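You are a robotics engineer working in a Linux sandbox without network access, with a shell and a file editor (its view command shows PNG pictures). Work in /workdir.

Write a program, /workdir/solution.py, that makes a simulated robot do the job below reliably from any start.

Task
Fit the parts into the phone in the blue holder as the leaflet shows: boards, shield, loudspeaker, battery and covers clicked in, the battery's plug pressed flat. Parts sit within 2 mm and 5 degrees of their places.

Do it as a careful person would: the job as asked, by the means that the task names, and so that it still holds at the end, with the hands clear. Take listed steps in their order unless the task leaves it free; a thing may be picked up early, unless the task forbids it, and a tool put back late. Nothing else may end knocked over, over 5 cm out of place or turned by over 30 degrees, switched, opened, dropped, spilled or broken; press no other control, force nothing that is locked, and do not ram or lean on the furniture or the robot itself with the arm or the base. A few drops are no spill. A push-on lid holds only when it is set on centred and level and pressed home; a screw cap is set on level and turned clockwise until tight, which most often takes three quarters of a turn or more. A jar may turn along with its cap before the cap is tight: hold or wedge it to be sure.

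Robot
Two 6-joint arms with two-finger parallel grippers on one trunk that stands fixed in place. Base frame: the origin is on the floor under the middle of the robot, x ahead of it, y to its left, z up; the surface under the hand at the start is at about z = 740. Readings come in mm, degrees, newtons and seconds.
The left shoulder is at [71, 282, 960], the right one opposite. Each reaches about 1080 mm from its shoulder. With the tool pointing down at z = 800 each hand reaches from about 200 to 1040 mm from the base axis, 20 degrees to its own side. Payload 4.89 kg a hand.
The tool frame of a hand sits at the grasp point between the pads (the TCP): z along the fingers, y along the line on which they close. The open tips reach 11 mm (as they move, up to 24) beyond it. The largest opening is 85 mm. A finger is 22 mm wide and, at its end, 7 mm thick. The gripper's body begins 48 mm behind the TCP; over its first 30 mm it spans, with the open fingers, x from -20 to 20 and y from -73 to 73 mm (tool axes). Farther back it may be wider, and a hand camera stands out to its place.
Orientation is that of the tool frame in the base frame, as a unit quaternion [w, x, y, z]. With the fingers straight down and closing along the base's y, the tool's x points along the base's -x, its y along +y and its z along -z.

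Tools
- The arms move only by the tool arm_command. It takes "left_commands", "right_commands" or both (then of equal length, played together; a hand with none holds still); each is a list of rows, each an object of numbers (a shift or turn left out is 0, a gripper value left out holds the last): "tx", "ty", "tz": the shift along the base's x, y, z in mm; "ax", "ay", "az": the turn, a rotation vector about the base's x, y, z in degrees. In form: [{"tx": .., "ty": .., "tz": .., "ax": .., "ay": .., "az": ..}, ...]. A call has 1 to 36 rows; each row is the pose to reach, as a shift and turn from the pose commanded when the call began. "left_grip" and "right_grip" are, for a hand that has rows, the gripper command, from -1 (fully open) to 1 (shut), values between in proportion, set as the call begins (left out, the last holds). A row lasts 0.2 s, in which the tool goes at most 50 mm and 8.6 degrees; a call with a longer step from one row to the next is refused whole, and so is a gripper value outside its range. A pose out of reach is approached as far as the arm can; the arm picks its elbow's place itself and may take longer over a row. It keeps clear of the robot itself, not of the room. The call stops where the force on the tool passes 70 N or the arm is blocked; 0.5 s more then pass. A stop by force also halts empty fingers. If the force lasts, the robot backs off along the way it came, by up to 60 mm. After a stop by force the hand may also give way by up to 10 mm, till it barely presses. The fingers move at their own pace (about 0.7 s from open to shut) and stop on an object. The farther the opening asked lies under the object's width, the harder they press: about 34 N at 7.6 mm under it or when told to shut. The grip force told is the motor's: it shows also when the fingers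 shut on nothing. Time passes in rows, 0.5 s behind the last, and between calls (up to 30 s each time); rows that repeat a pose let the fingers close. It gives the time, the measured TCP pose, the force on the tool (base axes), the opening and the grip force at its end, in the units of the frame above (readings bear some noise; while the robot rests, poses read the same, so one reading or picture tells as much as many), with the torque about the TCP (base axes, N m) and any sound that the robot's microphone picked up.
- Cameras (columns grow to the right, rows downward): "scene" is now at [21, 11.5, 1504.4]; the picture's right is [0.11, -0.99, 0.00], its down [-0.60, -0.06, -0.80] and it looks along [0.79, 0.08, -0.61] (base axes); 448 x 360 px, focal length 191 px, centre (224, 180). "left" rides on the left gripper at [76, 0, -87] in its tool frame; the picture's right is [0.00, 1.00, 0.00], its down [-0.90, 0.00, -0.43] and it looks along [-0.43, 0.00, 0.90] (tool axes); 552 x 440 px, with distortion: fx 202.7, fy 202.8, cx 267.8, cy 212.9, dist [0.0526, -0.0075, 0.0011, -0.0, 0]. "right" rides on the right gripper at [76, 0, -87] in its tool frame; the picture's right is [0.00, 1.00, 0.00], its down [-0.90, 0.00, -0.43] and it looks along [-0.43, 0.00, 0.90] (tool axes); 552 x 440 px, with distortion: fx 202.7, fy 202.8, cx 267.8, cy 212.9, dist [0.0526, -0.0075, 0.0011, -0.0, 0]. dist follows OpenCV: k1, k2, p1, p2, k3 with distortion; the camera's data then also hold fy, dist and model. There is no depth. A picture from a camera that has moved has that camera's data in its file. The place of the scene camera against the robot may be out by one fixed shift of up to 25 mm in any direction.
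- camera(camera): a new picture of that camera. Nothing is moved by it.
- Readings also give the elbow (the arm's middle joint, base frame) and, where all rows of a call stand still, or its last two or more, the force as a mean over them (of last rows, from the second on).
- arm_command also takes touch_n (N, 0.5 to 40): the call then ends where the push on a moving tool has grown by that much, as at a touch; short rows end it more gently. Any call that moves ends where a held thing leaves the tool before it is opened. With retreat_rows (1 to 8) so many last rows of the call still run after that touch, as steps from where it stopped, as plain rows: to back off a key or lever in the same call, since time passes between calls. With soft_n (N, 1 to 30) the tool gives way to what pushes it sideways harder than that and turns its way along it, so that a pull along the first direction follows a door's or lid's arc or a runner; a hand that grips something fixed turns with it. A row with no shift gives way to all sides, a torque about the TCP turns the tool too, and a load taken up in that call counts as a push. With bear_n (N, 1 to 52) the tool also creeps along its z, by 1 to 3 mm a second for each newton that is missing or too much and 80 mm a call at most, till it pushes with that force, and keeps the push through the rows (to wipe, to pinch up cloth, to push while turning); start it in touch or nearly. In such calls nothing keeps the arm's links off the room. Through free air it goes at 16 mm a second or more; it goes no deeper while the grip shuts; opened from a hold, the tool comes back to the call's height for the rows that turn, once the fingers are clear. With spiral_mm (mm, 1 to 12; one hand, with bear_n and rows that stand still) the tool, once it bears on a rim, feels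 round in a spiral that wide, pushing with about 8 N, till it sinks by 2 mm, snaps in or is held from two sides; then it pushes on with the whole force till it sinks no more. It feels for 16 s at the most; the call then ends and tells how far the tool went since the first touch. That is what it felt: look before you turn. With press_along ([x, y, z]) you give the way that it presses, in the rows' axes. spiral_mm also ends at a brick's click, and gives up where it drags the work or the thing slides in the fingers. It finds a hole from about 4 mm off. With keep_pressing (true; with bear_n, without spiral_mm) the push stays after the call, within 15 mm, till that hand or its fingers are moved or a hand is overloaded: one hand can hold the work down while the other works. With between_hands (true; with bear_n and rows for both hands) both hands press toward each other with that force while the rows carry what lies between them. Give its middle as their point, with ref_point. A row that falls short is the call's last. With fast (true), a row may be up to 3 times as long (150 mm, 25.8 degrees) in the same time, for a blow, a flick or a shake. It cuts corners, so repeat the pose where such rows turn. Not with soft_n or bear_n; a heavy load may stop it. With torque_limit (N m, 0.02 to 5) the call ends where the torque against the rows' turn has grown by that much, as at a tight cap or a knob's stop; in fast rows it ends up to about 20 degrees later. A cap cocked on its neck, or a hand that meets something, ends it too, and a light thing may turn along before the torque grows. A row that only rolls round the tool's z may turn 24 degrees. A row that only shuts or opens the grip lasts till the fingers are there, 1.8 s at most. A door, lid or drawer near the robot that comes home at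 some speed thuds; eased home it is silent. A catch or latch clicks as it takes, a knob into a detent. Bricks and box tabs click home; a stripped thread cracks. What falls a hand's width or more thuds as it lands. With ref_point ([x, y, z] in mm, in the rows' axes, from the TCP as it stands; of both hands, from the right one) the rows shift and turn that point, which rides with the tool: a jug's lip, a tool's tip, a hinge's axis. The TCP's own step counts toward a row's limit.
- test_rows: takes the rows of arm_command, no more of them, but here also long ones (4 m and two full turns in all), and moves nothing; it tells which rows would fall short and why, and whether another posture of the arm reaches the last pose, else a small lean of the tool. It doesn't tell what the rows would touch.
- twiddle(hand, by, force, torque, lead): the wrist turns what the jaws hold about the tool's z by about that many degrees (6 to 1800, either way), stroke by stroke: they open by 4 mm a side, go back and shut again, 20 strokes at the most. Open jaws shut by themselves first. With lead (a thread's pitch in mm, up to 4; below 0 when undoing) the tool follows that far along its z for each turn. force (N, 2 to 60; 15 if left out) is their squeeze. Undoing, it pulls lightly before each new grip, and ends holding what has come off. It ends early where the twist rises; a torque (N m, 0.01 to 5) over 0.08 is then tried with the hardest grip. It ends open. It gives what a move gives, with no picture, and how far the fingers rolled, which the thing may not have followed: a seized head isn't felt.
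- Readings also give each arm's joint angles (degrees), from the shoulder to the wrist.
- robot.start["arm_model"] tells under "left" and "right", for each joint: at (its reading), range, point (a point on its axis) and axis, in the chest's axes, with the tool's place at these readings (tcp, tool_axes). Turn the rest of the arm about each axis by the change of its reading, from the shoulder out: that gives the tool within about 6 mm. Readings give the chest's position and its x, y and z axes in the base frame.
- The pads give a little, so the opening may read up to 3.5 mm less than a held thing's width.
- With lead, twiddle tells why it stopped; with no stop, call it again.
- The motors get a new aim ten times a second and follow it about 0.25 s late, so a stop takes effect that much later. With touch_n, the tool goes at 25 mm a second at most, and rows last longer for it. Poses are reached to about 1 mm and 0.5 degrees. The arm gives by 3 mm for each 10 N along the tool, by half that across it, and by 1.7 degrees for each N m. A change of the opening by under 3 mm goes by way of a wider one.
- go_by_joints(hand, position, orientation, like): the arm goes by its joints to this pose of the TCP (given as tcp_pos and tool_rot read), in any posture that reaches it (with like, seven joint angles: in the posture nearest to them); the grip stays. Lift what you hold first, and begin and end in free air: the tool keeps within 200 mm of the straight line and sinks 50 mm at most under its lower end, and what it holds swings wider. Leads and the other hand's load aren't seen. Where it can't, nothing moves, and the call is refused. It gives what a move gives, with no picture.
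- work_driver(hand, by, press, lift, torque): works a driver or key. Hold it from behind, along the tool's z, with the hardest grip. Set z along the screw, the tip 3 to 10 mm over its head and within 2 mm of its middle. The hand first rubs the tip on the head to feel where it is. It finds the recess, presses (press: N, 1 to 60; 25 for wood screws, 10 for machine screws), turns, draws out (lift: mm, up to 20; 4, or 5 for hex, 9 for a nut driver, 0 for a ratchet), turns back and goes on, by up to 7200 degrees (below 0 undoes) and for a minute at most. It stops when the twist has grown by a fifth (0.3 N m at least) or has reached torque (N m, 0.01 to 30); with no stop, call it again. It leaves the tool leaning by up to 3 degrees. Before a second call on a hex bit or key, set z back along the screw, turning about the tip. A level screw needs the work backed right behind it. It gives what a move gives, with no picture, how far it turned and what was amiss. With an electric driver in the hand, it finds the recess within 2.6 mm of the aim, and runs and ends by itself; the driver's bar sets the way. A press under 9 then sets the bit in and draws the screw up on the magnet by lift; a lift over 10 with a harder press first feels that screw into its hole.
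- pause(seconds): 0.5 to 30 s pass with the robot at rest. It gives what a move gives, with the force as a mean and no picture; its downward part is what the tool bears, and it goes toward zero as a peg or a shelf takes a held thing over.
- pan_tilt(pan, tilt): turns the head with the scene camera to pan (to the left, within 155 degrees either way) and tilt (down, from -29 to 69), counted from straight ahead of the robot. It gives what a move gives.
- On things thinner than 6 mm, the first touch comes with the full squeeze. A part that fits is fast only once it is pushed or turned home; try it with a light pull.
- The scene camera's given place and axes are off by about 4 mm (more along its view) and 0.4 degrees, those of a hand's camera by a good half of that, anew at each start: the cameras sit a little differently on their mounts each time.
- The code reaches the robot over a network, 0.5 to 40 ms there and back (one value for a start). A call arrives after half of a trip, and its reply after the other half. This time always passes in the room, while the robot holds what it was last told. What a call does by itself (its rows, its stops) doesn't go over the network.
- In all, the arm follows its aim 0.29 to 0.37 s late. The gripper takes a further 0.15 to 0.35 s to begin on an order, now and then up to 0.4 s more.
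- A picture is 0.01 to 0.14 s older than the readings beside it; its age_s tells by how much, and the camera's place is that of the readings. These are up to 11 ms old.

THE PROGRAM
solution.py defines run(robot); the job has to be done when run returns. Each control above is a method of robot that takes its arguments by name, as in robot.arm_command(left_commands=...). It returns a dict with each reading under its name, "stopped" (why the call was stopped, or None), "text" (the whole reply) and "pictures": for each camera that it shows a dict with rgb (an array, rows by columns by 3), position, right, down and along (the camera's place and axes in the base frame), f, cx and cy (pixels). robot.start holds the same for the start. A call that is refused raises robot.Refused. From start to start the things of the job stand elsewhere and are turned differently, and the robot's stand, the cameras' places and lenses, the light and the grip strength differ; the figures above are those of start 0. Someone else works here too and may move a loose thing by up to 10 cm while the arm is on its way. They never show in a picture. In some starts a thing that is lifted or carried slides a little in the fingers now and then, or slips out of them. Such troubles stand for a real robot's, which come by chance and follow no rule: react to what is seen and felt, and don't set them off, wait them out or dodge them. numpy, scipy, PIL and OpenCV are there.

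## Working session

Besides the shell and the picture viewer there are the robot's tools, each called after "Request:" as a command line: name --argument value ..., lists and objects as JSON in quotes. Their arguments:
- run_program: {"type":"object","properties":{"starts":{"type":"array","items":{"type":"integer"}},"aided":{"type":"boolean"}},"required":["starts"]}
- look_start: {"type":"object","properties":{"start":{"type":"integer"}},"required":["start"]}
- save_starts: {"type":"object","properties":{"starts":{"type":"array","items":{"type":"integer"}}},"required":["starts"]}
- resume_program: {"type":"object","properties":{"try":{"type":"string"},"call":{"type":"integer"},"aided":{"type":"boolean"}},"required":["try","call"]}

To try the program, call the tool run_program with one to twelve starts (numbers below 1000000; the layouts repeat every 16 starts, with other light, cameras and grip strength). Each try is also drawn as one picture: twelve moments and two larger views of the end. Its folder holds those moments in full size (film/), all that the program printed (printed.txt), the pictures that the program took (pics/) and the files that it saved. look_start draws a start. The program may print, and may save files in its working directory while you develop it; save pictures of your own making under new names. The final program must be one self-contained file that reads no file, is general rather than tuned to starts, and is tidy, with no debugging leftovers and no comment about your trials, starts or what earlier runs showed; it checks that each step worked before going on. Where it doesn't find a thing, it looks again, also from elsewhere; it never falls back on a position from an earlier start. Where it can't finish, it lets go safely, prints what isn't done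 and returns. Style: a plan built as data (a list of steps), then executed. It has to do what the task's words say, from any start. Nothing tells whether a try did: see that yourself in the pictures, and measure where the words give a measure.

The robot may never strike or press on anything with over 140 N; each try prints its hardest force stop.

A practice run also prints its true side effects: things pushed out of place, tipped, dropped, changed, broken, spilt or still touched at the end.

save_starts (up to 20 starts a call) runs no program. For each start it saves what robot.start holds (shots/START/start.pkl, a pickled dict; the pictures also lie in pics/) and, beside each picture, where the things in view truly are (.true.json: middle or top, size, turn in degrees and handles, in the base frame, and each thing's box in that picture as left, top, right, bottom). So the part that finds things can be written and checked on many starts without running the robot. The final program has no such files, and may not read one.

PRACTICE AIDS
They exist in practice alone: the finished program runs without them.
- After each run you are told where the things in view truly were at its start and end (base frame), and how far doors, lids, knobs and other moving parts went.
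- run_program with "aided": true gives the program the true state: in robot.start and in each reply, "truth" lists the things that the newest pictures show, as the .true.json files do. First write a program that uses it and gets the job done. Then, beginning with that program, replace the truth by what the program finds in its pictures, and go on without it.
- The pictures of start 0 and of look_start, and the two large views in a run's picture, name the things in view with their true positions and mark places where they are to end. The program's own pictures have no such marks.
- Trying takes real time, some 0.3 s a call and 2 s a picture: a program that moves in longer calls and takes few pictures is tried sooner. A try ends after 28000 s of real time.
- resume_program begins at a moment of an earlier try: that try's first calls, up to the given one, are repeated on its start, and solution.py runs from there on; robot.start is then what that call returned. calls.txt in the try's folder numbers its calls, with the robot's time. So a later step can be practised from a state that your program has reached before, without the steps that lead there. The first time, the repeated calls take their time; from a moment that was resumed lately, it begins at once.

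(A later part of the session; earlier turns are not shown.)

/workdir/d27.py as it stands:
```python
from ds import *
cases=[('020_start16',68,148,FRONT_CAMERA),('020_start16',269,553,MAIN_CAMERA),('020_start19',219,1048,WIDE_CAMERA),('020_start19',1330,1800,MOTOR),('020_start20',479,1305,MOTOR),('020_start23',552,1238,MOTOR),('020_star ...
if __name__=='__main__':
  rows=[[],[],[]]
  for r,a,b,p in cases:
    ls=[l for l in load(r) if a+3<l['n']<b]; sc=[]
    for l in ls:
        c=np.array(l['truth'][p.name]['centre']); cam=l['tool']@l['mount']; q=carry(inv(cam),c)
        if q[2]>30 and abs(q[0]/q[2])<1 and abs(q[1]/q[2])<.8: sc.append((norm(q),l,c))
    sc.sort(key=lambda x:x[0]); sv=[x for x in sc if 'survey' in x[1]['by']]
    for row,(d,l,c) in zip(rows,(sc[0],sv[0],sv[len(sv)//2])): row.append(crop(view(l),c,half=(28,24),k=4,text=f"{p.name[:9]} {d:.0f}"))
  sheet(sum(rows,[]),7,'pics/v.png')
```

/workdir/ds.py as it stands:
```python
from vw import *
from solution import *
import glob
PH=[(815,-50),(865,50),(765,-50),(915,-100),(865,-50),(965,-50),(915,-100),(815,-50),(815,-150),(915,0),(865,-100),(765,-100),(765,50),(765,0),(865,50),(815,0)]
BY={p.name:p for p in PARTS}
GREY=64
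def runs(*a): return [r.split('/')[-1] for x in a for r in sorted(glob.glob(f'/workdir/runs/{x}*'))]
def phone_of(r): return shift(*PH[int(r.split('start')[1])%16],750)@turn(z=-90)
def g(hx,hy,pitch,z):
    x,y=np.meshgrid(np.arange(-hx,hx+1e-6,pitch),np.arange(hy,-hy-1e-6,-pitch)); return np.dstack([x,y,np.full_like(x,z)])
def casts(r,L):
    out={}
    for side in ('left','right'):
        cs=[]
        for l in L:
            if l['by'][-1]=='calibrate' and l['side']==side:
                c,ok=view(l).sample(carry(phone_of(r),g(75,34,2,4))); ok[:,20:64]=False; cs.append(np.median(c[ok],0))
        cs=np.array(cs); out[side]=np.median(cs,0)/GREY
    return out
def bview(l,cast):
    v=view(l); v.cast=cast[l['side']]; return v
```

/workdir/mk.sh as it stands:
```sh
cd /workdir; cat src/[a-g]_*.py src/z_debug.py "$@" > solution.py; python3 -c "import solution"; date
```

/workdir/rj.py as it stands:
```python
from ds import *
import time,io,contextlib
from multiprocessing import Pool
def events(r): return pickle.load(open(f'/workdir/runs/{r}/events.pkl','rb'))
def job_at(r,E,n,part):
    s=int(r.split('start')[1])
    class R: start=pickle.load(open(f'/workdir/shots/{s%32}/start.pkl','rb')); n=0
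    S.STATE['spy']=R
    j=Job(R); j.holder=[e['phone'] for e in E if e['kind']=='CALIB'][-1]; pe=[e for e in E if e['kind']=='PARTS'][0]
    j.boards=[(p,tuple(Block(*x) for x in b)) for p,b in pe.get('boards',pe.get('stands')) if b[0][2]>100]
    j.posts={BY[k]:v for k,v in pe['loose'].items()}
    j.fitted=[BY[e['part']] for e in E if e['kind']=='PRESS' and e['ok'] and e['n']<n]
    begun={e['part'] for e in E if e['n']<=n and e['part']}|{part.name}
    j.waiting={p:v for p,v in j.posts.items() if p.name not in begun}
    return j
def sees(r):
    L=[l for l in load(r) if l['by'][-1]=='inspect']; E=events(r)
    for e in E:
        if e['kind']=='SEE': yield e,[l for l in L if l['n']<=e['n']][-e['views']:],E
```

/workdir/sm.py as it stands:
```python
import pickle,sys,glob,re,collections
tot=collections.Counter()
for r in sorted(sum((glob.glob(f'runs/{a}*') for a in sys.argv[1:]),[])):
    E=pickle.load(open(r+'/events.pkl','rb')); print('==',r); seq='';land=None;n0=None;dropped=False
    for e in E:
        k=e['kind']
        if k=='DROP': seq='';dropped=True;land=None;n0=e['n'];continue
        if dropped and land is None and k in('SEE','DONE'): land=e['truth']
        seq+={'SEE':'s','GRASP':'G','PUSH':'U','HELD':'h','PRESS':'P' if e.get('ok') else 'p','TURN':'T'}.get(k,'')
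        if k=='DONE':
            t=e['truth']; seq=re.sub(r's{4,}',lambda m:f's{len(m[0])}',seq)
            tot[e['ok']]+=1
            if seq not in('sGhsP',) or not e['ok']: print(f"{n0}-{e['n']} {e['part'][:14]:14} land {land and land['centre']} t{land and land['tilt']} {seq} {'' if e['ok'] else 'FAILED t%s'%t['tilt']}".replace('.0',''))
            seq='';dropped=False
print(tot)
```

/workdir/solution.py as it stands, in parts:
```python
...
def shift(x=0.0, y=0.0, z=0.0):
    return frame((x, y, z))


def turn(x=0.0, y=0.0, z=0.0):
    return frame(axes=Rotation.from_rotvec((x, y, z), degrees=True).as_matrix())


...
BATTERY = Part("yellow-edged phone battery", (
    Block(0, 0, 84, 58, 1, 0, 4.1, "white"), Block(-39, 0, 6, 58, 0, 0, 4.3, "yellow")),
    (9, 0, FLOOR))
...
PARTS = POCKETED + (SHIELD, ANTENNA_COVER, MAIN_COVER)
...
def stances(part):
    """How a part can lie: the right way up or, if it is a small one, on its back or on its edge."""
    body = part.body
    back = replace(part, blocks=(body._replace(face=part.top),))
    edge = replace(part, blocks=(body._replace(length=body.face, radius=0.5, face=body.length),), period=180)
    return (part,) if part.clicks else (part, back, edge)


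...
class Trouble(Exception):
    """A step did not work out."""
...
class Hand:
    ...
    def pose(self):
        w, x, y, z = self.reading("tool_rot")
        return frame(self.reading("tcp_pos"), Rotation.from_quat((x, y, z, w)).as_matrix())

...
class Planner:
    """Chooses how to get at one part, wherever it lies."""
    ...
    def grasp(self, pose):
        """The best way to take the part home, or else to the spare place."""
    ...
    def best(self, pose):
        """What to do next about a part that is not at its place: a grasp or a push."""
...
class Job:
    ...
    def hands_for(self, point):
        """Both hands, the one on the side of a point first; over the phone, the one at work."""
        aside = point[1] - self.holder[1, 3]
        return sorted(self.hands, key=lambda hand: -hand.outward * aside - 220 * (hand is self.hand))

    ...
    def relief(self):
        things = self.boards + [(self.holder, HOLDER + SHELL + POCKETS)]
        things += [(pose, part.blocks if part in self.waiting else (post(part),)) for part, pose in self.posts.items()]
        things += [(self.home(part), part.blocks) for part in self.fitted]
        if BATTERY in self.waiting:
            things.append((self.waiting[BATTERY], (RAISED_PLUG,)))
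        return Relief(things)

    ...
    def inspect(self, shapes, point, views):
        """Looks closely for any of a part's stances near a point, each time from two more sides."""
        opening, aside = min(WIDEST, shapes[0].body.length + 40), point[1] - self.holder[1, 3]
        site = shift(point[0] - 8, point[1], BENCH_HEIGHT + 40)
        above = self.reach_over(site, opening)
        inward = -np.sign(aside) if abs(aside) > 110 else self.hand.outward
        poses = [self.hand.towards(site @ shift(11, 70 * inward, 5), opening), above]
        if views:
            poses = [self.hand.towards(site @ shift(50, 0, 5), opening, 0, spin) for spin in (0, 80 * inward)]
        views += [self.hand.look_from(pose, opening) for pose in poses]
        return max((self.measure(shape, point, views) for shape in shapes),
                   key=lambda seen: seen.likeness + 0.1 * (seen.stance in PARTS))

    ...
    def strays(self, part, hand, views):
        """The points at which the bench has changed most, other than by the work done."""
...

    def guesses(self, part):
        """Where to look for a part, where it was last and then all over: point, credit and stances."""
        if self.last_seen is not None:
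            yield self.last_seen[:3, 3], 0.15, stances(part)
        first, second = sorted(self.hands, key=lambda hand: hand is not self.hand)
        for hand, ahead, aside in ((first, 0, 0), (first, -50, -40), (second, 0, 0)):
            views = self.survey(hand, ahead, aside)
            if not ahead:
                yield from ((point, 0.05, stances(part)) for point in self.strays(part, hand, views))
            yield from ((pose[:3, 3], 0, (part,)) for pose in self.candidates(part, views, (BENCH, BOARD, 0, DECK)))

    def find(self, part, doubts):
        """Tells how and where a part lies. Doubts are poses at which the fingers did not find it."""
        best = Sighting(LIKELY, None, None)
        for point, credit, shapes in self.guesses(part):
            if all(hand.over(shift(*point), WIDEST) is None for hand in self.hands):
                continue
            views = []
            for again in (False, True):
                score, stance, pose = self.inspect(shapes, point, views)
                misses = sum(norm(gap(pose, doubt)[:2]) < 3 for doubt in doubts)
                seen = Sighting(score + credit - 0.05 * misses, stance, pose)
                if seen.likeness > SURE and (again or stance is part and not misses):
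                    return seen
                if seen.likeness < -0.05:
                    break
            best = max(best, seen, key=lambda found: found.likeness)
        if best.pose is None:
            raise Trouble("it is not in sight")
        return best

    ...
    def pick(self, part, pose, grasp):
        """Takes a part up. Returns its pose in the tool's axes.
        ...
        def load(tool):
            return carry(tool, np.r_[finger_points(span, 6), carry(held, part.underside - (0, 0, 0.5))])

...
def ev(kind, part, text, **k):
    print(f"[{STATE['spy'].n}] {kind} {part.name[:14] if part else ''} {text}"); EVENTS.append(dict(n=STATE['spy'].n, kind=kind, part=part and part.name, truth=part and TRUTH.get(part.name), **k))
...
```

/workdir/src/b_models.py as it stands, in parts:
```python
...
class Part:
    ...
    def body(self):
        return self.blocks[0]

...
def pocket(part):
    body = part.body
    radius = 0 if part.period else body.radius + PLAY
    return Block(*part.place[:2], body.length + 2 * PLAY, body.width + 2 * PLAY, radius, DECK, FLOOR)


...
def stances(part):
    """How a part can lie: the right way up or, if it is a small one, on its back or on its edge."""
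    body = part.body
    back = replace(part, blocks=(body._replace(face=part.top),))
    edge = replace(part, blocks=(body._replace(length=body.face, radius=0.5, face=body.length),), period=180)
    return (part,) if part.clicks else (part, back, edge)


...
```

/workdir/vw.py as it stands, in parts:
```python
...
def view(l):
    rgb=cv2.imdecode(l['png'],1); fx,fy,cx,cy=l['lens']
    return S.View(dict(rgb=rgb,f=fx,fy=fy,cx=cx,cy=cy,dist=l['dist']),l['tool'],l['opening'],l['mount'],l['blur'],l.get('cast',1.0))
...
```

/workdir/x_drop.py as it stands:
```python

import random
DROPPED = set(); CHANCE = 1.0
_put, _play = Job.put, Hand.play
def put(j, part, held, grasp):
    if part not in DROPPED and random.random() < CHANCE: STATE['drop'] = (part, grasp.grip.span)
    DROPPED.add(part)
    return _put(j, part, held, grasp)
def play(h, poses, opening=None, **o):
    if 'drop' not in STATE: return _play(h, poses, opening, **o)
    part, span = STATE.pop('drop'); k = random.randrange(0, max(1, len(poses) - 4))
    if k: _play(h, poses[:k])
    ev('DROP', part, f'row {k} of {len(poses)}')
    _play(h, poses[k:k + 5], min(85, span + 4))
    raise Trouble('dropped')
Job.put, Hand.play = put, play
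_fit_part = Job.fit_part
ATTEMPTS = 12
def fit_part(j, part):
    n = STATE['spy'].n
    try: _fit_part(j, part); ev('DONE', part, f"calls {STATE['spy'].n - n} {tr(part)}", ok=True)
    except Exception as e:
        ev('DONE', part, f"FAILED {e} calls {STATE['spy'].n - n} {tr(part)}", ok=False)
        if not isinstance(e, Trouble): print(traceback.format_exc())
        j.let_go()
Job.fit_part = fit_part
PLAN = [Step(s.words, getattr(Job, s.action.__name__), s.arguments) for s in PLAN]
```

```bash
cd /workdir && cat > ed.py <<'E'
def sub(s,a,b,n=1):
    assert s.count(a)>=1,a
    assert n is None or s.count(a)==n,(a,s.count(a))
    return s.replace(a,b)
def between(s,a,b,new):
    i=s.index(a); j=s.index(b,i); return s[:i]+new+s[j:]
class F:
    def __init__(s,n): import glob; s.n=glob.glob(f'/workdir/src/{n}_*.py')[0] if len(n)==1 else n
    def __enter__(s): s.s=open(s.n).read(); return s
    def sub(s,a,b,n=1): s.s=sub(s.s,a,b,n)
    def between(s,a,b,new): s.s=between(s.s,a,b,new)
    def __exit__(s,t,*a):
        if t is None: open(s.n,'w').write(s.s)
E
python3 - <<'E'
from ed import *
with F('g') as f:
    f.sub("0.1 * (seen.stance","0.2 * (seen.stance")
    f.sub("def guesses(self, part):","def guesses(self, part, troubled):")
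    f.sub("0.15, stances(part)","0.15, stances(part) if troubled else (part,)")
    f.sub("self.guesses(part)","self.guesses(part, bool(doubts))")
with F('x_drop.py') as f:
    f.sub("    n = STATE['spy'].n\n","    n = STATE['n0'] = STATE['spy'].n\n")
    f.sub("Job.fit_part = fit_part\n","""Job.fit_part = fit_part
_find = Job.find
def find(j, part, doubts):
    if STATE['spy'].n - STATE['n0'] > 280: raise Trouble('budget')
    return _find(j, part, doubts)
Job.find = find
""")
s=open('x_drop.py').read()
open('x_flip.py','w').write('''
FLIPPED = {}
_bring = Job.bring_home
def bring_home(j, part, pose, tried):
    if part in PARTS and not part.clicks and part not in FLIPPED:
        FLIPPED[part] = 1
        brink = j.holder @ shift(72, -53, 3.9)
        move = Planner(part, j.hands_for(pose[:3, 3]), j.relief(), brink, brink, []).best(pose)
        j.put(part, j.pick(part, pose, move), move); ev('DROP', part, 'brink'); j.last_seen = None
        raise Trouble('flipped')
    if part is BATTERY and FLIPPED.get(part, 0) < 4:
        FLIPPED[part] = FLIPPED.get(part, 0) + 1
        move = Planner(part, j.hands_for(pose[:3, 3]), j.relief(), j.posts[part], j.posts[part], []).grasp(pose)
        ev('GRASP', part, 'again lean 0 head 0 span 84'); j.put(part, j.pick(part, pose, move), move); return
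    _bring(j, part, pose, tried)
Job.bring_home = bring_home
PLAN = [s for s in PLAN if s.action.__name__ not in ('fit_part', 'press_plug') or s.arguments and (not s.arguments[0].clicks or s.arguments[0] is BATTERY)]
'''+s[s.index("_fit_part = Job"):])
E
sh mk.sh x_flip.py && python3 -c "
import solution as S; print([s.words for s in S.PLAN])" && export OMP_NUM_THREADS=1 && cat > d31.py <<'E'
from rj import *
from d27 import cases
for r,a,b,p in cases:
    L=load(r); E=events(r); ls=[l for l in L if a<l['n']<b and 'survey' in l['by']][:5]
    j=job_at(r,E,a,p); h=j.hand=j.hands[ls[0]['side']=='right']
    j.overview[h]=[view(l) for l in L if 'survey' in l['by'] and l['side']==h.side][:5]
    c=np.array(ls[-1]['truth'][p.name]['centre']); t0=time.time()
    print(p.name,[round(norm(q[:2]-c[:2])) for q in j.strays(p,h,[view(l) for l in ls])],round(time.time()-t0,1))
    st=stances(p)[1 if ls[-1]['truth'][p.name]['tilt']>120 else 2]; pose=shift(*c[:2],ls[-1]['truth'][p.name]['foot_top_z'][0])@turn(z=ls[-1]['truth'][p.name]['yaw'])
    j.push=j.put=j.pick=lambda *a:None; j.bring_home(st,pose,[])
E
python3 d31.py
```

```text
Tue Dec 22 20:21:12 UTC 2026
['find the phone', 'measure the phone with the left camera', 'measure the phone with the right camera', 'find the parts', 'fit the front camera', 'fit the earpiece', 'fit the wide camera', 'fit the main camera', 'fit the vibration motor', 'fit the yellow-edged phone battery']
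front camera [2, 265] 0.4Traceback (most recent call last):
  File "/workdir/d31.py", line 10, in <module>
    j.push=j.put=j.pick=lambda *a:None; j.bring_home(st,pose,[])
                                        ~~~~~~~~~~~~^^^^^^^^^^^^
  File "/workdir/solution.py", line 1420, in bring_home
    _bring(j, part, pose, tried)
    ~~~~~~^^^^^^^^^^^^^^^^^^^^^^
  File "/workdir/solution.py", line 1273, in bring_home
    move = Planner(part, self.hands_for(pose[:3, 3]), self.relief(), goal, spare, tried).best(pose)
  File "/workdir/solution.py", line 1373, in wrapped
    r = inner(*a, **k); report(r, *a, **k); return r
  File "/workdir/solution.py", line 912, in best
    raise Trouble("it lies where the fingers cannot get at it")
solution.Trouble: it lies where the fingers cannot get at it
```

```bash
cd /workdir && export OMP_NUM_THREADS=1 && sed -i 's/; j.bring_home(st,pose,\[\])/\n    try: j.bring_home(st,pose,[])\n    except Trouble as e: print(e)/' d31.py && python3 d31.py
```

```text
front camera [2, 265] 0.4
it lies where the fingers cannot get at it
main camera [1, 49] 0.5
[0] GRASP main camera left lean 0 head 1 cost 0.0 grounded False span 14 home
wide camera [2, 244] 0.4
[0] GRASP wide camera right lean 0 head -5 cost 1.0 grounded False span 3.9 home
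vibration motor [143, 4] 0.6
[0] GRASP vibration moto right lean -10 head 13 cost 1.3 grounded True span 10 home
vibration motor [1, 342] 0.6
[0] GRASP vibration moto left lean 10 head 6 cost 0.5 grounded True span 10 home
vibration motor [194, 6] 0.6
[0] GRASP vibration moto left lean 0 head -11 cost 0.0 grounded True span 3.4 home
earpiece [3, 366] 0.4
[0] GRASP earpiece left lean 0 head 37 cost 0.2 grounded False span 3.2 home
```

```bash
cd /workdir && python3 - <<'E'
from ed import *
with F('b') as f:
    f.between("    body = part.body\n    back =","    return (part,) if",'''    body, thickness = part.body, (part.body.face + part.top) / 2
    back = replace(part, blocks=(body._replace(face=part.top),))
    edge = replace(part, blocks=(body._replace(length=thickness, radius=0.5, face=body.length),), period=180)
''')
E
sh mk.sh x_flip.py
```

```text
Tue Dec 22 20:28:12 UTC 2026
```

Request:
run_program --starts '[16,19,21,26,29]' --aided true

```text
start 16: the program ran to its end; ended at 2364 s after 1333 calls; force stops 0; side effects: none; picture: runs/021_start16/film.png
truly, at the start (base frame, mm): main camera middle [699.0, 189.0, 755.0], turned -93.0 degrees; wide camera middle [768.0, 240.0, 755.0], turned -107.0 degrees; front camera middle [690.0, 131.0, 754.0], turned -95.0 degrees; earpiece middle [709.0, 250.0, 754.0], turned -104.0 degrees; main board middle [759.0, 183.0, 754.0], turned -96.0 degrees; copper shield can middle [749.0, 122.0, 752.0], turned -103.0 degrees; charging board middle [870.0, -320.0, 754.0], turned -98.0 degrees; loudspeaker box middle [883.0, -267.0, 754.0], turned -109.0 degrees; yellow-edged phone battery middle [777.0, -280.0, 754.0], turned -101.0 degrees; main board cover middle [834.0, 197.0,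 752.0], turned -102.0 degrees; white antenna cover middle [857.0, -377.0, 752.0], turned -99.0 degrees; knurled ring nut middle [670.0, 365.0, 747.0], turned -90.0 degrees; steel heater tube middle [745.0, 355.0, 789.0], turned -90.0 degrees; new heater middle [805.0, 355.0, 782.0], turned -90.0 degrees; heater stand middle [805.0, 355.0, 753.0], turned -90.0 degrees; small parts board middle [770.0, 177.0, 746.0], turned -99.0 degrees
truly, at the end (base frame, mm): main camera middle [790.0, 20.0, 756.0], turned 180.0 degrees; wide camera middle [738.0, -114.0, 743.0], turned 178.0 degrees; earpiece middle [735.0, -124.0, 742.0], turned -91.0 degrees; vibration motor middle [746.0, -124.0, 745.0], turned 92.0 degrees; main board middle [759.0, 183.0, 754.0], turned -96.0 degrees; loudspeaker box middle [883.0, -267.0, 754.0], turned -109.0 degrees; yellow-edged phone battery middle [815.0, -59.0, 755.0], turned -90.0 degrees; main board cover middle [834.0, 197.0, 752.0], turned -102.0 degrees; knurled ring nut middle [670.0, 365.0, 747.0], turned -90.0 degrees; steel heater tube middle [745.0, 355.0, 789.0], turned -90.0 degrees; heater stand middle [805.0, 355.0, 753.0], turned -90.0 degrees; battery parts board middle [826.0, -310.0, 746.0], turned -103.0 degrees; purple cloth middle [835.0, -628.0, 761.0], its own corners [[761.0, -582.0, 747.0], [826.0, -646.0, 740.0], [792.0, -677.0, 758.0], [861.0, -537.0, 742.0]], 24% lying open; small parts board middle [770.0, 177.0, 746.0], turned -99.0 degrees; red scrap tray middle [815.0, 675.0, 754.0], turned -87.0 degrees
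truly, parts that move: battery ribbon plug turns from 0 (shut) to 70 (open) degrees: 45 at the start, -2 to 45 on the way, -2 at the end

start 19: the program ran to its end; ended at 2592 s after 1401 calls; force stops 0; side effects: none; picture: runs/021_start19/film.png
truly, at the start (base frame, mm): main camera middle [753.0, 135.0, 755.0], turned -83.0 degrees; wide camera middle [812.0, 198.0, 755.0], turned -97.0 degrees; earpiece middle [752.0, 196.0, 754.0], turned -94.0 degrees; main board middle [813.0, 140.0, 754.0], turned -86.0 degrees; copper shield can middle [815.0, 78.0, 752.0], turned -93.0 degrees; charging board middle [971.0, -359.0, 754.0], turned -85.0 degrees; loudspeaker box middle [971.0, -304.0, 754.0], turned -96.0 degrees; yellow-edged phone battery middle [871.0, -340.0, 754.0], turned -88.0 degrees; main board cover middle [885.0, 168.0, 752.0], turned -92.0 degrees; white antenna cover middle [970.0, -417.0, 752.0], turned -86.0 degrees; knurled ring nut middle [770.0, 315.0, 747.0], turned -90.0 degrees; steel heater tube middle [845.0, 305.0, 789.0], turned -90.0 degrees; small parts board middle [825.0, 136.0, 746.0], turned -89.0 degrees
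truly, at the end (base frame, mm): main camera middle [847.0, -166.0, 743.0], turned -7.0 degrees; wide camera middle [850.0, -153.0, 743.0], turned 1.0 degrees; front camera middle [939.0, -25.0, 755.0], turned -90.0 degrees; earpiece middle [844.0, -178.0, 742.0], turned -111.0 degrees; main board middle [813.0, 140.0, 754.0], turned -86.0 degrees; copper shield can middle [815.0, 78.0, 752.0], turned -93.0 degrees; yellow-edged phone battery middle [915.0, -109.0, 755.0], turned -90.0 degrees; main board cover middle [885.0, 168.0, 752.0], turned -92.0 degrees; knurled ring nut middle [770.0, 315.0, 747.0], turned -90.0 degrees; steel heater tube middle [845.0, 305.0, 789.0], turned -90.0 degrees
truly, parts that move: battery ribbon plug turns from 0 (shut) to 70 (open) degrees: 45 at the start, -2 to 45 on the way, -2 at the end

start 21: the program ran to its end; ended at 1744 s after 867 calls; force stops 0; side effects: none; picture: runs/021_start21/film.png
truly, at the start (base frame, mm): main camera middle [798.0, 200.0, 755.0], turned -84.0 degrees; wide camera middle [858.0, 262.0, 755.0], turned -98.0 degrees; earpiece middle [798.0, 262.0, 754.0], turned -95.0 degrees; main board middle [858.0, 204.0, 754.0], turned -87.0 degrees; copper shield can middle [858.0, 142.0, 752.0], turned -94.0 degrees; charging board middle [975.0, -271.0, 754.0], turned -64.0 degrees; loudspeaker box middle [955.0, -220.0, 754.0], turned -75.0 degrees; yellow-edged phone battery middle [875.0, -291.0, 754.0], turned -67.0 degrees; main board cover middle [930.0, 229.0, 752.0], turned -93.0 degrees; white antenna cover middle [996.0, -326.0, 752.0], turned -65.0 degrees; knurled ring nut middle [820.0, 365.0, 747.0], turned -90.0 degrees; steel heater tube middle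 [895.0, 355.0, 789.0], turned -90.0 degrees; small parts board middle [870.0, 200.0, 746.0], turned -90.0 degrees; new heater middle [955.0, 355.0, 782.0], turned -90.0 degrees; heater stand middle [955.0, 355.0, 753.0], turned -90.0 degrees; burnt heater middle [1015.0, 355.0, 782.0], turned -90.0 degrees
truly, at the end (base frame, mm): main camera middle [798.0, 200.0, 755.0], turned -84.0 degrees; wide camera middle [909.0, -93.0, 745.0], turned 74.0 degrees; front camera middle [911.0, -127.0, 744.0], turned -90.0 degrees; earpiece middle [888.0, -122.0, 743.0], turned 87.0 degrees; vibration motor middle [930.0, 149.0, 754.0], turned -90.0 degrees; main board middle [858.0, 204.0, 754.0], turned -87.0 degrees; copper shield can middle [858.0, 142.0, 752.0], turned -94.0 degrees; charging board middle [975.0, -271.0, 754.0], turned -64.0 degrees; loudspeaker box middle [955.0, -220.0, 754.0], turned -75.0 degrees; yellow-edged phone battery middle [875.0, -291.0, 754.0], turned -67.0 degrees; main board cover middle [930.0, 229.0, 752.0], turned -93.0 degrees; white antenna cover middle [996.0, -326.0, 752.0], turned -65.0 degrees; empty phone frame middle [965.0, -50.0, 754.0], turned -90.0 degrees; battery ribbon plug middle [864.0, -244.0, 761.0], turned to 45.0 degrees (shut 0.0, open 70.0); battery parts board middle [933.0, -288.0, 746.0], turned -69.0 degrees; small parts board middle [870.0, 200.0, 746.0], turned -90.0 degrees
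truly, parts that move: battery ribbon plug turns from 0 (shut) to 70 (open) degrees: 45 at the start, 45 to 45 on the way, 45 at the end

start 26: the program ran to its end; ended at 2125 s after 1167 calls; force stops 0; side effects: none; picture: runs/021_start26/film.png
truly, at the start (base frame, mm): main camera middle [769.0, 143.0, 755.0], turned -86.0 degrees; wide camera middle [831.0, 203.0, 755.0], turned -100.0 degrees; front camera middle [768.0, 85.0, 754.0], turned -88.0 degrees; earpiece middle [771.0, 205.0, 754.0], turned -97.0 degrees; main board middle [829.0, 145.0, 754.0], turned -89.0 degrees; copper shield can middle [828.0, 83.0, 752.0], turned -96.0 degrees; charging board middle [861.0, -338.0, 754.0], turned -74.0 degrees; loudspeaker box middle [850.0, -284.0, 754.0], turned -85.0 degrees; yellow-edged phone battery middle [759.0, -339.0, 754.0], turned -77.0 degrees; main board cover middle [902.0, 169.0, 752.0], turned -95.0 degrees; white antenna cover middle [872.0, -395.0, 752.0], turned -75.0 degrees; knurled ring nut middle [720.0, 315.0, 747.0], turned -90.0 degrees; steel heater tube middle [795.0, 305.0, 789.0], turned -90.0 degrees; battery parts board middle [816.0, -347.0, 746.0], turned -79.0 degrees; small parts board middle [841.0, 141.0, 746.0], turned -92.0 degrees; new heater middle [855.0, 305.0, 782.0], turned -90.0 degrees
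truly, at the end (base frame, mm): main camera middle [839.0, -30.0, 756.0], turned -90.0 degrees; wide camera middle [839.0, -49.0, 756.0], turned -180.0 degrees; front camera middle [808.0, -174.0, 742.0], turned 176.0 degrees; earpiece middle [782.0, -191.0, 742.0], turned -70.0 degrees; vibration motor middle [891.0, -166.0, 755.0], turned 169.0 degrees; main board middle [829.0, 145.0, 754.0], turned -89.0 degrees; copper shield can middle [828.0, 83.0, 752.0], turned -96.0 degrees; charging board middle [861.0, -338.0, 754.0], turned -74.0 degrees; loudspeaker box middle [850.0, -284.0, 754.0], turned -85.0 degrees; yellow-edged phone battery middle [865.0, -109.0, 755.0], turned -90.0 degrees; main board cover middle [902.0, 169.0, 752.0], turned -95.0 degrees; knurled ring nut middle [720.0, 315.0, 747.0], turned -90.0 degrees; steel heater tube middle [795.0, 305.0, 789.0], turned -90.0 degrees; battery parts board middle [816.0, -347.0, 746.0], turned -79.0 degrees; new heater middle [855.0, 305.0, 782.0], turned -90.0 degrees; heater stand middle [855.0, 305.0, 753.0], turned -90.0 degrees
truly, parts that move: battery ribbon plug turns from 0 (shut) to 70 (open) degrees: 45 at the start, -2 to 45 on the way, -2 at the end

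start 29: the program ran to its end; ended at 2329 s after 1284 calls; force stops 0; side effects: hg heater tipped; hg heater was pushed out of place; picture: runs/021_start29/film.png
truly, at the start (base frame, mm): main camera middle [619.0, 261.0, 755.0], turned -103.0 degrees; wide camera middle [696.0, 300.0, 755.0], turned -117.0 degrees; front camera middle [601.0, 206.0, 754.0], turned -105.0 degrees; earpiece middle [639.0, 320.0, 754.0], turned -114.0 degrees; vibration motor middle [729.0, 171.0, 754.0], turned -109.0 degrees; main board middle [678.0, 245.0, 754.0], turned -106.0 degrees; copper shield can middle [658.0, 187.0, 752.0], turned -113.0 degrees; charging board middle [751.0, -238.0, 754.0], turned -83.0 degrees; loudspeaker box middle [749.0, -183.0, 754.0], turned -94.0 degrees; yellow-edged phone battery middle [651.0, -223.0, 754.0], turned -86.0 degrees; main board cover middle [754.0, 247.0, 752.0], turned -112.0 degrees; white antenna cover middle [754.0, -296.0, 752.0], turned -84.0 degrees; battery ribbon plug middle [655.0, -175.0, 761.0], turned to 45.0 degrees (shut 0.0, open 70.0); steel heater tube middle [695.0, 405.0, 789.0], turned -90.0 degrees; battery parts board middle [706.0, -239.0, 746.0], turned -88.0 degrees; new heater middle [755.0, 405.0, 782.0], turned -90.0 degrees
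truly, at the end (base frame, mm): 
truly, parts that move: battery ribbon plug turns from 0 (shut) to 70 (open) degrees: 45 at the start, -2 to 45 on the way, -2 at the end
```

```bash
cd /workdir && python3 sm.py 021; cat > mv.py <<'E'
# per part: the true stance and place after every action
import pickle,sys,glob,re
for r in sorted(sum((glob.glob(f'runs/{a}*') for a in sys.argv[1:]),[])):
    E=pickle.load(open(r+'/events.pkl','rb')); ph=[e['phone'] for e in E if e['kind']=='CALIB'][-1]; print('==',r); o=[]; last=None; see=None
    for e in E:
        t=e['truth']
        if not t or e['part'].startswith('yel'): continue
        st=f"({t['centre'][0]-ph[0,3]:.0f},{t['centre'][1]-ph[1,3]:.0f})t{t['tilt']}"
        if e['kind'] in('SEE','DONE') and st!=last: o.append(st); last=st
        if e['kind']=='SEE': see=e
        if e['kind'] in('GRASP','PUSH'):
            ok=abs(see['pose'][:2,3]-t['centre'][:2]).max()<3
            o.append(e['kind'][0]+'ube'[see['stance']]+('' if ok else '?'))
        if e['kind']=='DONE': print(e['part'][:6],*o[2:],e['ok']); o=[]
E
python3 mv.py 021; grep -a -h "FAILED" runs/021*/printed.txt | cut -c1-110 | grep -v budget; grep -a "^The" runs/021*/printed.txt | sed 's/.*The [^:]*: //' | cut -c1-70 | sed 's/row [0-9]*//' | sort | uniq -c
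```

```text
== runs/021_start16
74-154 front camera   land [747, -122, 742] t180 ssGhsssGhsP 
178-492 earpiece       land [737, -122, 742] t180 s26Us31U FAILED t180
515-775 wide camera    land [739, -114, 744] t26 sGssGssGssGssGssGssGs29G FAILED t0
793-910 main camera    land [749, -122, 744] t164 ssUssGssGhsUsGssGhsP 
938-1195 vibration moto land [756, -123, 742] t180 ssGs6GhsUsGs28G FAILED t90
938-1331 yellow-edged p land [756, -123, 742] t180 sGssGssGssGssGssGssGhsP 
== runs/021_start19
145-466 earpiece       land [847, -172, 742] t180 s29Us29U FAILED t180
489-688 wide camera    land [843, -171, 749] t90 s4GhssUssUssUssUssGhsGssGssGssGssU FAILED t0
714-884 main camera    land [837, -167, 745] t153 ssGssGhsGssGssGssGssGssUssUssUssU FAILED t0
907-1281 vibration moto land [858, -173, 745] t90 s22UssGs5GsGs34G FAILED t90
907-1399 yellow-edged p land [858, -173, 745] t90 sGsGssGssGssGssGhsP 
== runs/021_start21
75-303 front camera   land [910, -122, 744] t90 ssUssUs4Us4UsssUssUssUssUssUssUssU FAILED t90
325-715 earpiece       land [888, -122, 743] t90 s28UsGsGsGssUssGssGs27p FAILED t90
735-862 wide camera    land [907, -104, 745] t90 ssUssUssGsGssGs6U FAILED t90
735-864 main camera    land [907, -104, 745] t90  FAILED t0
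735-865 vibration moto land [907, -104, 745] t90  FAILED t0
735-867 yellow-edged p land [907, -104, 745] t90  FAILED t0
== runs/021_start26
76-379 front camera   land [798, -171, 742] t180 ssGhsUs43G FAILED t0
399-718 earpiece       land [788, -187, 742] t180 s29Us29U FAILED t180
802-911 main camera    land [797, -174, 744] t165 ssGhsGssGssGhsUsP 
938-1035 vibration moto land [798, -170, 742] t180 ssGhs4GhsP 
938-1165 yellow-edged p land [798, -170, 742] t180 sGsGssGssGssGssGssGhsP 
== runs/021_start29
79-401 front camera   land [708, -71, 744] t90 s56U FAILED t90
422-684 earpiece       land [704, -77, 742] t180 s28UsspsUsspssUspsUsUsUsU FAILED t180
702-753 wide camera    land [684, -103, 743] t0 sssGhsP 
702-808 main camera    land [684, -103, 743] t0 sGhsGhsP 
828-1130 vibration moto land [710, -69, 745] t90 s26Gs28U FAILED t90
828-1282 yellow-edged p land [710, -69, 745] t90 sGssGssGssGssGssGssGssGhsP 
Counter({False: 18, True: 12})
== runs/021_start16
front  (-68,-72)t180 Gb (-57,-72)t0 Gu (24,74)t0 True
earpie (-78,-72)t180 Pu? Pu? False
wide c (-76,-64)t26 Gu (-76,-64)t25 Gu (-76,-64)t24 Gu (-76,-62)t0 Gu Gu Gu Gu Gu? False
main c (-66,-72)t164 Pb (-61,-71)t180 Gb Gb (-64,-74)t20 Pu (-65,-77)t0 Gu Gu (-26,70)t0 True
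vibrat (-59,-73)t180 Gb Gb (-69,-74)t90 Pu? Gu? Gu? False
== runs/021_start19
front  (-73,-72)t0 Gu (24,75)t0 True
earpie (-68,-72)t180 Pu? Pu? False
wide c (-72,-71)t90 Ge (-58,-70)t90 Pe (-56,-79)t90 Pe (-56,-84)t90 Pe (-55,-86)t90 Pe (-53,-104)t90 Ge (-66,-55)t0 Gu Gu Gu Gu Pu False
main c (-78,-67)t153 Gb Gb (-68,-73)t0 Gu Gu Gu Gu Gu Pu Pu Pu Pu False
vibrat (-57,-73)t90 Pe? (-58,-68)t90 Gu? Gu? (-58,-70)t90 Gu? Gu? (-57,-70)t90 False
== runs/021_start21
front  (-55,-72)t90 Pe Pe Pe Pe Pe Pe (-55,-76)t90 Pe Pe Pe (-55,-77)t90 Pe (-54,-77)t90 Pe False
earpie (-77,-72)t90 Pu? Gu? Gu? Gu? Pu? Ge? Ge? False
wide c (-58,-54)t90 Pe (-56,-43)t90 Pe Ge? Gu? Gu? Pe False
main c False
vibrat False
== runs/021_start26
front  (-67,-71)t180 Gb (-58,-74)t0 Pu Gu? False
earpie (-77,-87)t180 Pu Pu? False
wide c (-87,-58)t0 Gu (-26,51)t0 (-25,51)t0 True
main c (-68,-74)t165 Gb (-70,-70)t0 Gu Gu Gu (-26,70)t13 Pu (-26,70)t0 (-26,69)t0 True
vibrat (-67,-70)t180 Gb (-94,-61)t0 Gu (27,-67)t0 (27,-66)t0 True
== runs/021_start29
front  (-57,-71)t90 Pu? (-56,-68)t90 False
earpie (-61,-77)t180 Pu? Pu? Pu? Pu? Pu? Pu? Pu? False
wide c (-81,-103)t0 Gu (-26,51)t0 True
main c (-157,29)t0 Gu (-26,70)t0 True
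vibrat (-55,-69)t90 Gu? Pu? False
[688] DONE wide camera FAILED it does not go into its place calls 221 T[849, -155, 743] 6 tilt 0 [740, 745]
[884] DONE main camera FAILED it does not go into its place calls 195 T[847, -173, 747] 2 tilt 0 [744, 749]
[303] DONE front camera FAILED it does not go into its place calls 249 T[911, -127, 744] -90 tilt 90 [740, 748
[862] DONE wide camera FAILED a pose was out of reach calls 146 T[909, -93, 745] 74 tilt 90 [740, 751]
[864] DONE main camera FAILED a pose was out of reach calls 1 T[798, 200, 755] -84 tilt 0 [752, 757]
[865] DONE vibration moto FAILED a pose was out of reach calls 1 T[930, 149, 754] -90 tilt 0 [752, 756]
[867] DONE yellow-edged p FAILED a pose was out of reach calls 2 T[875, -291, 754] -67 tilt 0 [752, 756]
      1 a pose was out of reach. Looking again.
     22 flipped. Looking again.
     15 it lies where the fingers cannot get at it. Looking again.
      1 stopped in  (left hand): the held thing left the tool. Looking a
      1 stopped in  (right hand): the held thing left the tool. Looking a
     14 the fingers did not close on it. Looking again.
      8 the fingers do not get down behind it. Looking again.
     48 the fingers meet something on the way down. Looking again.
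```

```bash
cd /workdir && ls && wc -l src/* old/src3/* && cat mk.sh && cat src/a_head.py src/b_models.py
```

```text
br.sh
c1.pkl
c1.py
c2.py
c3.py
c4.py
c5.pkl
c5.py
c6.py
cal.pkl
calls.py
cam.py
d1.pkl
d1.py
d10.pkl
d10.py
d11.py
d12.py
d13.py
d14.py
d15.pkl
d15.py
d16.py
d17.py
d18.py
d19.py
d2.py
d20.py
d21.py
d22.py
d23.py
d24.py
d25.py
d26.py
d27.py
d28.py
d29.py
d3.py
d30.pkl
d30.py
d31.py
d4.py
d5.py
d6.py
d7.py
d8.pkl
d8.py
d9.py
ds.py
e1.py
e10.py
e2.py
e3.py
e4.py
e5.py
e6.py
e7.py
e8.py
e9.py
ed.py
fit0.py
gr.py
hist.py
lay.pkl
lay.py
mk.sh
mos.py
mv.py
old
pics
pr.sh
rj.py
runs
shots
sm.py
solution.py
src
start0
t2.py
t3.py
t4.py
t5.py
truth.py
vw.py
x_common.py
x_drop.py
x_flip.py
xlib.py
    68 src/a_head.py
   142 src/b_models.py
   220 src/c_vision.py
   131 src/d_search.py
   171 src/e_arm.py
   181 src/f_plan.py
   423 src/g_job.py
    69 src/z_debug.py
    68 old/src3/a_head.py
   138 old/src3/b_models.py
   220 old/src3/c_vision.py
   122 old/src3/d_search.py
   171 old/src3/e_arm.py
   173 old/src3/f_plan.py
   394 old/src3/g_job.py
    69 old/src3/z_debug.py
  2760 total
cd /workdir; cat src/[a-g]_*.py src/z_debug.py "$@" > solution.py; python3 -c "import solution"; date
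"""Fit the parts into the phone in the blue holder, in the leaflet's order.

Lengths are in mm, angles in degrees, forces in N. Poses are 4 x 4 matrices.
"""
from collections import namedtuple
from dataclasses import dataclass, replace
from functools import lru_cache
from itertools import product

import cv2
import numpy as np
from numpy.linalg import inv, norm
from scipy.spatial.transform import Rotation
from scipy.special import ndtr


# ---------------------------------------------------------------- geometry

def frame(position=(0, 0, 0), axes=np.eye(3)):
    pose = np.eye(4)
    pose[:3, :3], pose[:3, 3] = axes, position
    return pose


def shift(x=0.0, y=0.0, z=0.0):
    return frame((x, y, z))


def turn(x=0.0, y=0.0, z=0.0):
    return frame(axes=Rotation.from_rotvec((x, y, z), degrees=True).as_matrix())


def from_six(six):
    return shift(*six[:3]) @ turn(*six[3:])


def to_six(pose):
    return np.r_[pose[:3, 3], Rotation.from_matrix(pose[:3, :3]).as_rotvec(degrees=True)]


def gap(start, end):
    """The shift and the turn, in the base's axes, that lead from one pose to another."""
    return np.r_[end[:3, 3] - start[:3, 3], to_six(end @ inv(start))[3:]]


def moved(pose, six):
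    """The pose after a shift and a turn about its own origin, both in the base's axes."""
    return frame(pose[:3, 3] + six[:3], turn(*six[3:])[:3, :3] @ pose[:3, :3])


def up(pose, height):
    return shift(z=height) @ pose


def carry(pose, points):
    return np.asarray(points, float) @ pose[:3, :3].T + pose[:3, 3]


def yaw_of(pose):
    return np.degrees(np.arctan2(pose[1, 0], pose[0, 0]))


def tilt_of(pose):
    return np.degrees(np.arccos(np.clip(pose[2, 2], -1, 1)))


def wrap(angle, period=360):
    return (angle + period / 2) % period - period / 2


# ---------------------------------------------------------------- the things

# A rounded box between two heights. It is a flat patch where they are equal,
# and a pocket where its face lies under its base.
Block = namedtuple("Block", "x y length width radius base face material", defaults=[None])


def disc(x, y, diameter, base, face, material=None):
    return Block(x, y, diameter, diameter, diameter / 2, base, face, material)


@dataclass(frozen=True, eq=False)
class Part:
    name: str
    blocks: tuple           # the first one is the body
    place: tuple            # where its origin belongs, in the phone's axes
    period: int = 360       # the turn after which it looks the same; 0 if it is round
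    clicks: bool = True

    @property
    def body(self):
        return self.blocks[0]

    @property
    def top(self):
        return max(block.face for block in self.blocks)

    @property
    def underside(self):
        xs, ys = (np.linspace(1 - size / 2, size / 2 - 1, int(size / 2)) for size in self.body[2:4])
        return np.array(list(product(xs, ys, [self.body.base])))

    def extent(self, side):
        """Its size towards the side at some turn, and along that side."""
        return self.body[3:1:-1] if side % 180 == 90 else self.body[2:4]


COLOURS = {"black": (27, 27, 28), "glass": (24, 27, 37), "graphite": (50, 51, 55),
           "steel": (72, 71, 72), "white": (100, 100, 106), "gold": (92, 72, 38),
           "yellow": (92, 72, 22), "copper": (91, 69, 62), "red": (87, 30, 30),
           "green": (29, 54, 31), "blue": (40, 50, 84), "navy": (25, 37, 64), "brass": (76, 60, 34)}
GREY = 64               # the phone's frame, on the same scale

BENCH_HEIGHT = 740.0
BENCH, BOARD, POST = -10.0, -5.0, 2.0               # heights in the phone's axes
FLOOR, DECK, RIM = 3.0, 5.5, 8.5
PLAY = 0.35             # between a part and the walls of its pocket
AJAR = 1.4              # how high a part rests on its catches before it clicks in

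FRONT_CAMERA = Part("front camera", (
    Block(0, 0, 8.5, 8.5, 0.6, 0, 3.0, "brass"),
    disc(0, 0, 6.6, 3.0, 3.7, "black"), disc(0, 0, 3.4, 3.9, 3.9, "glass")),
    (-74.75, 24, FLOOR), 90, clicks=False)
EARPIECE = Part("earpiece", (
    Block(0, 0, 7, 15, 1, 0, 3.2, "black"), Block(0, 0, 4.5, 11, 0.5, 3.5, 3.5, "steel")),
    (-75.5, 3, FLOOR), 180, clicks=False)
WIDE_CAMERA = Part("wide camera", (
    Block(0, 0, 11, 11, 0.6, 0, 3.9, "navy"),
    disc(0, 0, 8.6, 3.9, 4.7, "black"), disc(0, 0, 4.5, 4.9, 4.9, "glass")),
    (-51, -26, FLOOR), 90, clicks=False)
MAIN_CAMERA = Part("main camera", (
    Block(0, 0, 14, 14, 0.6, 0, 4.2, "steel"),
    disc(0, 0, 11, 4.2, 5.0, "black"), disc(0, 0, 5.9, 5.2, 5.2, "glass")),
    (-70, -26, FLOOR), 90, clicks=False)
MAIN_BOARD = Part("main board", (
    Block(0, 0, 32, 47, 0.5, 0, 1.8, "green"), Block(-4, 2, 17.4, 22.4, 0, 1.8, 3.0, "black"),
    Block(11, 0.5, 4.6, 10, 0, 2.1, 2.1, "gold"), Block(-9.9, -18.1, 7, 6, 0, 1.8, 2.8, "white"),
    Block(8.1, -18.1, 6, 4, 0, 1.8, 2.6, "steel")),
    (-53, 7.5, FLOOR))
SHIELD = Part("copper shield can", (
    Block(0, 0, 19.8, 25, 0.5, -1.2, 0.55, "copper"),),
    (-57, 9.5, FLOOR + 3), 180)
MOTOR = Part("vibration motor", (
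    disc(0, 0, 10, 0, 3.4, "steel"), disc(0, 0, 6.7, 3.4, 3.4, "red")),
    (66, 26.5, FLOOR), 0, clicks=False)
CHARGING_BOARD = Part("charging board", (
    Block(0, 0, 22, 26, 0.5, 0, 1.8, "blue"), Block(7.2, 0, 7.3, 9, 0.5, 1.8, 3.9, "white")),
    (66, 5, FLOOR))
LOUDSPEAKER = Part("loudspeaker box", (
    Block(0, 0, 22, 22, 1.5, 0, 4.7, "black"), Block(-3.5, 0, 11, 15, 0.5, 5, 5, "white"),
    Block(8.6, 0, 2.4, 16, 0.5, 5, 5, "red")),
    (66, -22, FLOOR))
ANTENNA_COVER = Part("white antenna cover", (
    Block(0, 0, 24, 43, 2, -2, 0.5, "white"), Block(8, 0, 3, 32, 0.5, 0.6, 0.6, "gold")),
    (65.8, 12, DECK + 2))
BATTERY = Part("yellow-edged phone battery", (
    Block(0, 0, 84, 58, 1, 0, 4.1, "white"), Block(-39, 0, 6, 58, 0, 0, 4.3, "yellow")),
    (9, 0, FLOOR))
MAIN_COVER = Part("main board cover", (
    Block(0, 0, 44.4, 51, 1.5, -2, 0.5, "black"), Block(7.1, 0, 24, 30, 0, 0.65, 0.65, "graphite"),
    disc(-15, -16, 6, 0.7, 0.7, "gold")),
    (-56.9, 8, DECK + 2))

POCKETED = (FRONT_CAMERA, EARPIECE, WIDE_CAMERA, MAIN_CAMERA, MAIN_BOARD, MOTOR,
            CHARGING_BOARD, LOUDSPEAKER, BATTERY)
PARTS = POCKETED + (SHIELD, ANTENNA_COVER, MAIN_COVER)

SCREWS = [(x, y) for x in (-90, 90) for y in (-44, 44)]
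HOLDER = ((Block(0, 0, 196, 104, 6, BENCH, 3.9),)
          + tuple(disc(x, y, 9, 4, 5.8) for x, y in SCREWS)
          + tuple(disc(x, y, 4, 6.5, 6.5) for x, y in SCREWS))
BAY_MARKS = (Block(9, 12, 84, 8, 0, 2.9, 2.9), Block(9, -14, 84, 12, 0, 2.9, 2.9),
             Block(26, -1, 15, 7, 0, 2.9, 2.9))
BRASS_DOTS = tuple(disc(x, y, 3.4, 5.65, 5.65) for x, y in
                   ((-32, 33), (48, 33), (76, 23), (48, -33), (-41, -33), (-60, -34)))


def post(part):
    return Block(0, 0, 0.7 * part.body.length, 0.7 * part.body.width, 0, 0, 0)


def pocket(part):
    body = part.body
    radius = 0 if part.period else body.radius + PLAY
    return Block(*part.place[:2], body.length + 2 * PLAY, body.width + 2 * PLAY, radius, DECK, FLOOR)


@lru_cache(maxsize=None)
def stances(part):
    """How a part can lie: the right way up or, if it is a small one, on its back or on its edge."""
    body, thickness = part.body, (part.body.face + part.top) / 2
    back = replace(part, blocks=(body._replace(face=part.top),))
    edge = replace(part, blocks=(body._replace(length=thickness, radius=0.5, face=body.length),), period=180)
    return (part,) if part.clicks else (part, back, edge)


POCKETS = tuple(pocket(part) for part in POCKETED)
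EMPTY_PHONE = HOLDER + BAY_MARKS + BRASS_DOTS + POCKETS
SHELL = (Block(0, 0, 164, 76, 8, 0, RIM), Block(0, 0, 160, 72, 6, RIM, DECK))
RAISED_PLUG = Block(-47, 8, 11, 8, 0, 0, 14)        # in the battery's axes

PAD = 11.0              # half the width of a finger
WIDEST = 85.0
MOUNT = shift(75.7, 0, -86.8) @ turn(y=-25.5) @ turn(z=90)      # the hand camera on the tool


def tip_length(opening):
    """How far the fingertips reach beyond the TCP."""
    return np.interp(opening, (0, 12.7, 26.3, 42.8, 54, 64.3, 75, 85.2),
                     (24.1, 24.3, 23.7, 22.0, 20.2, 18.0, 14.9, 10.9))
```

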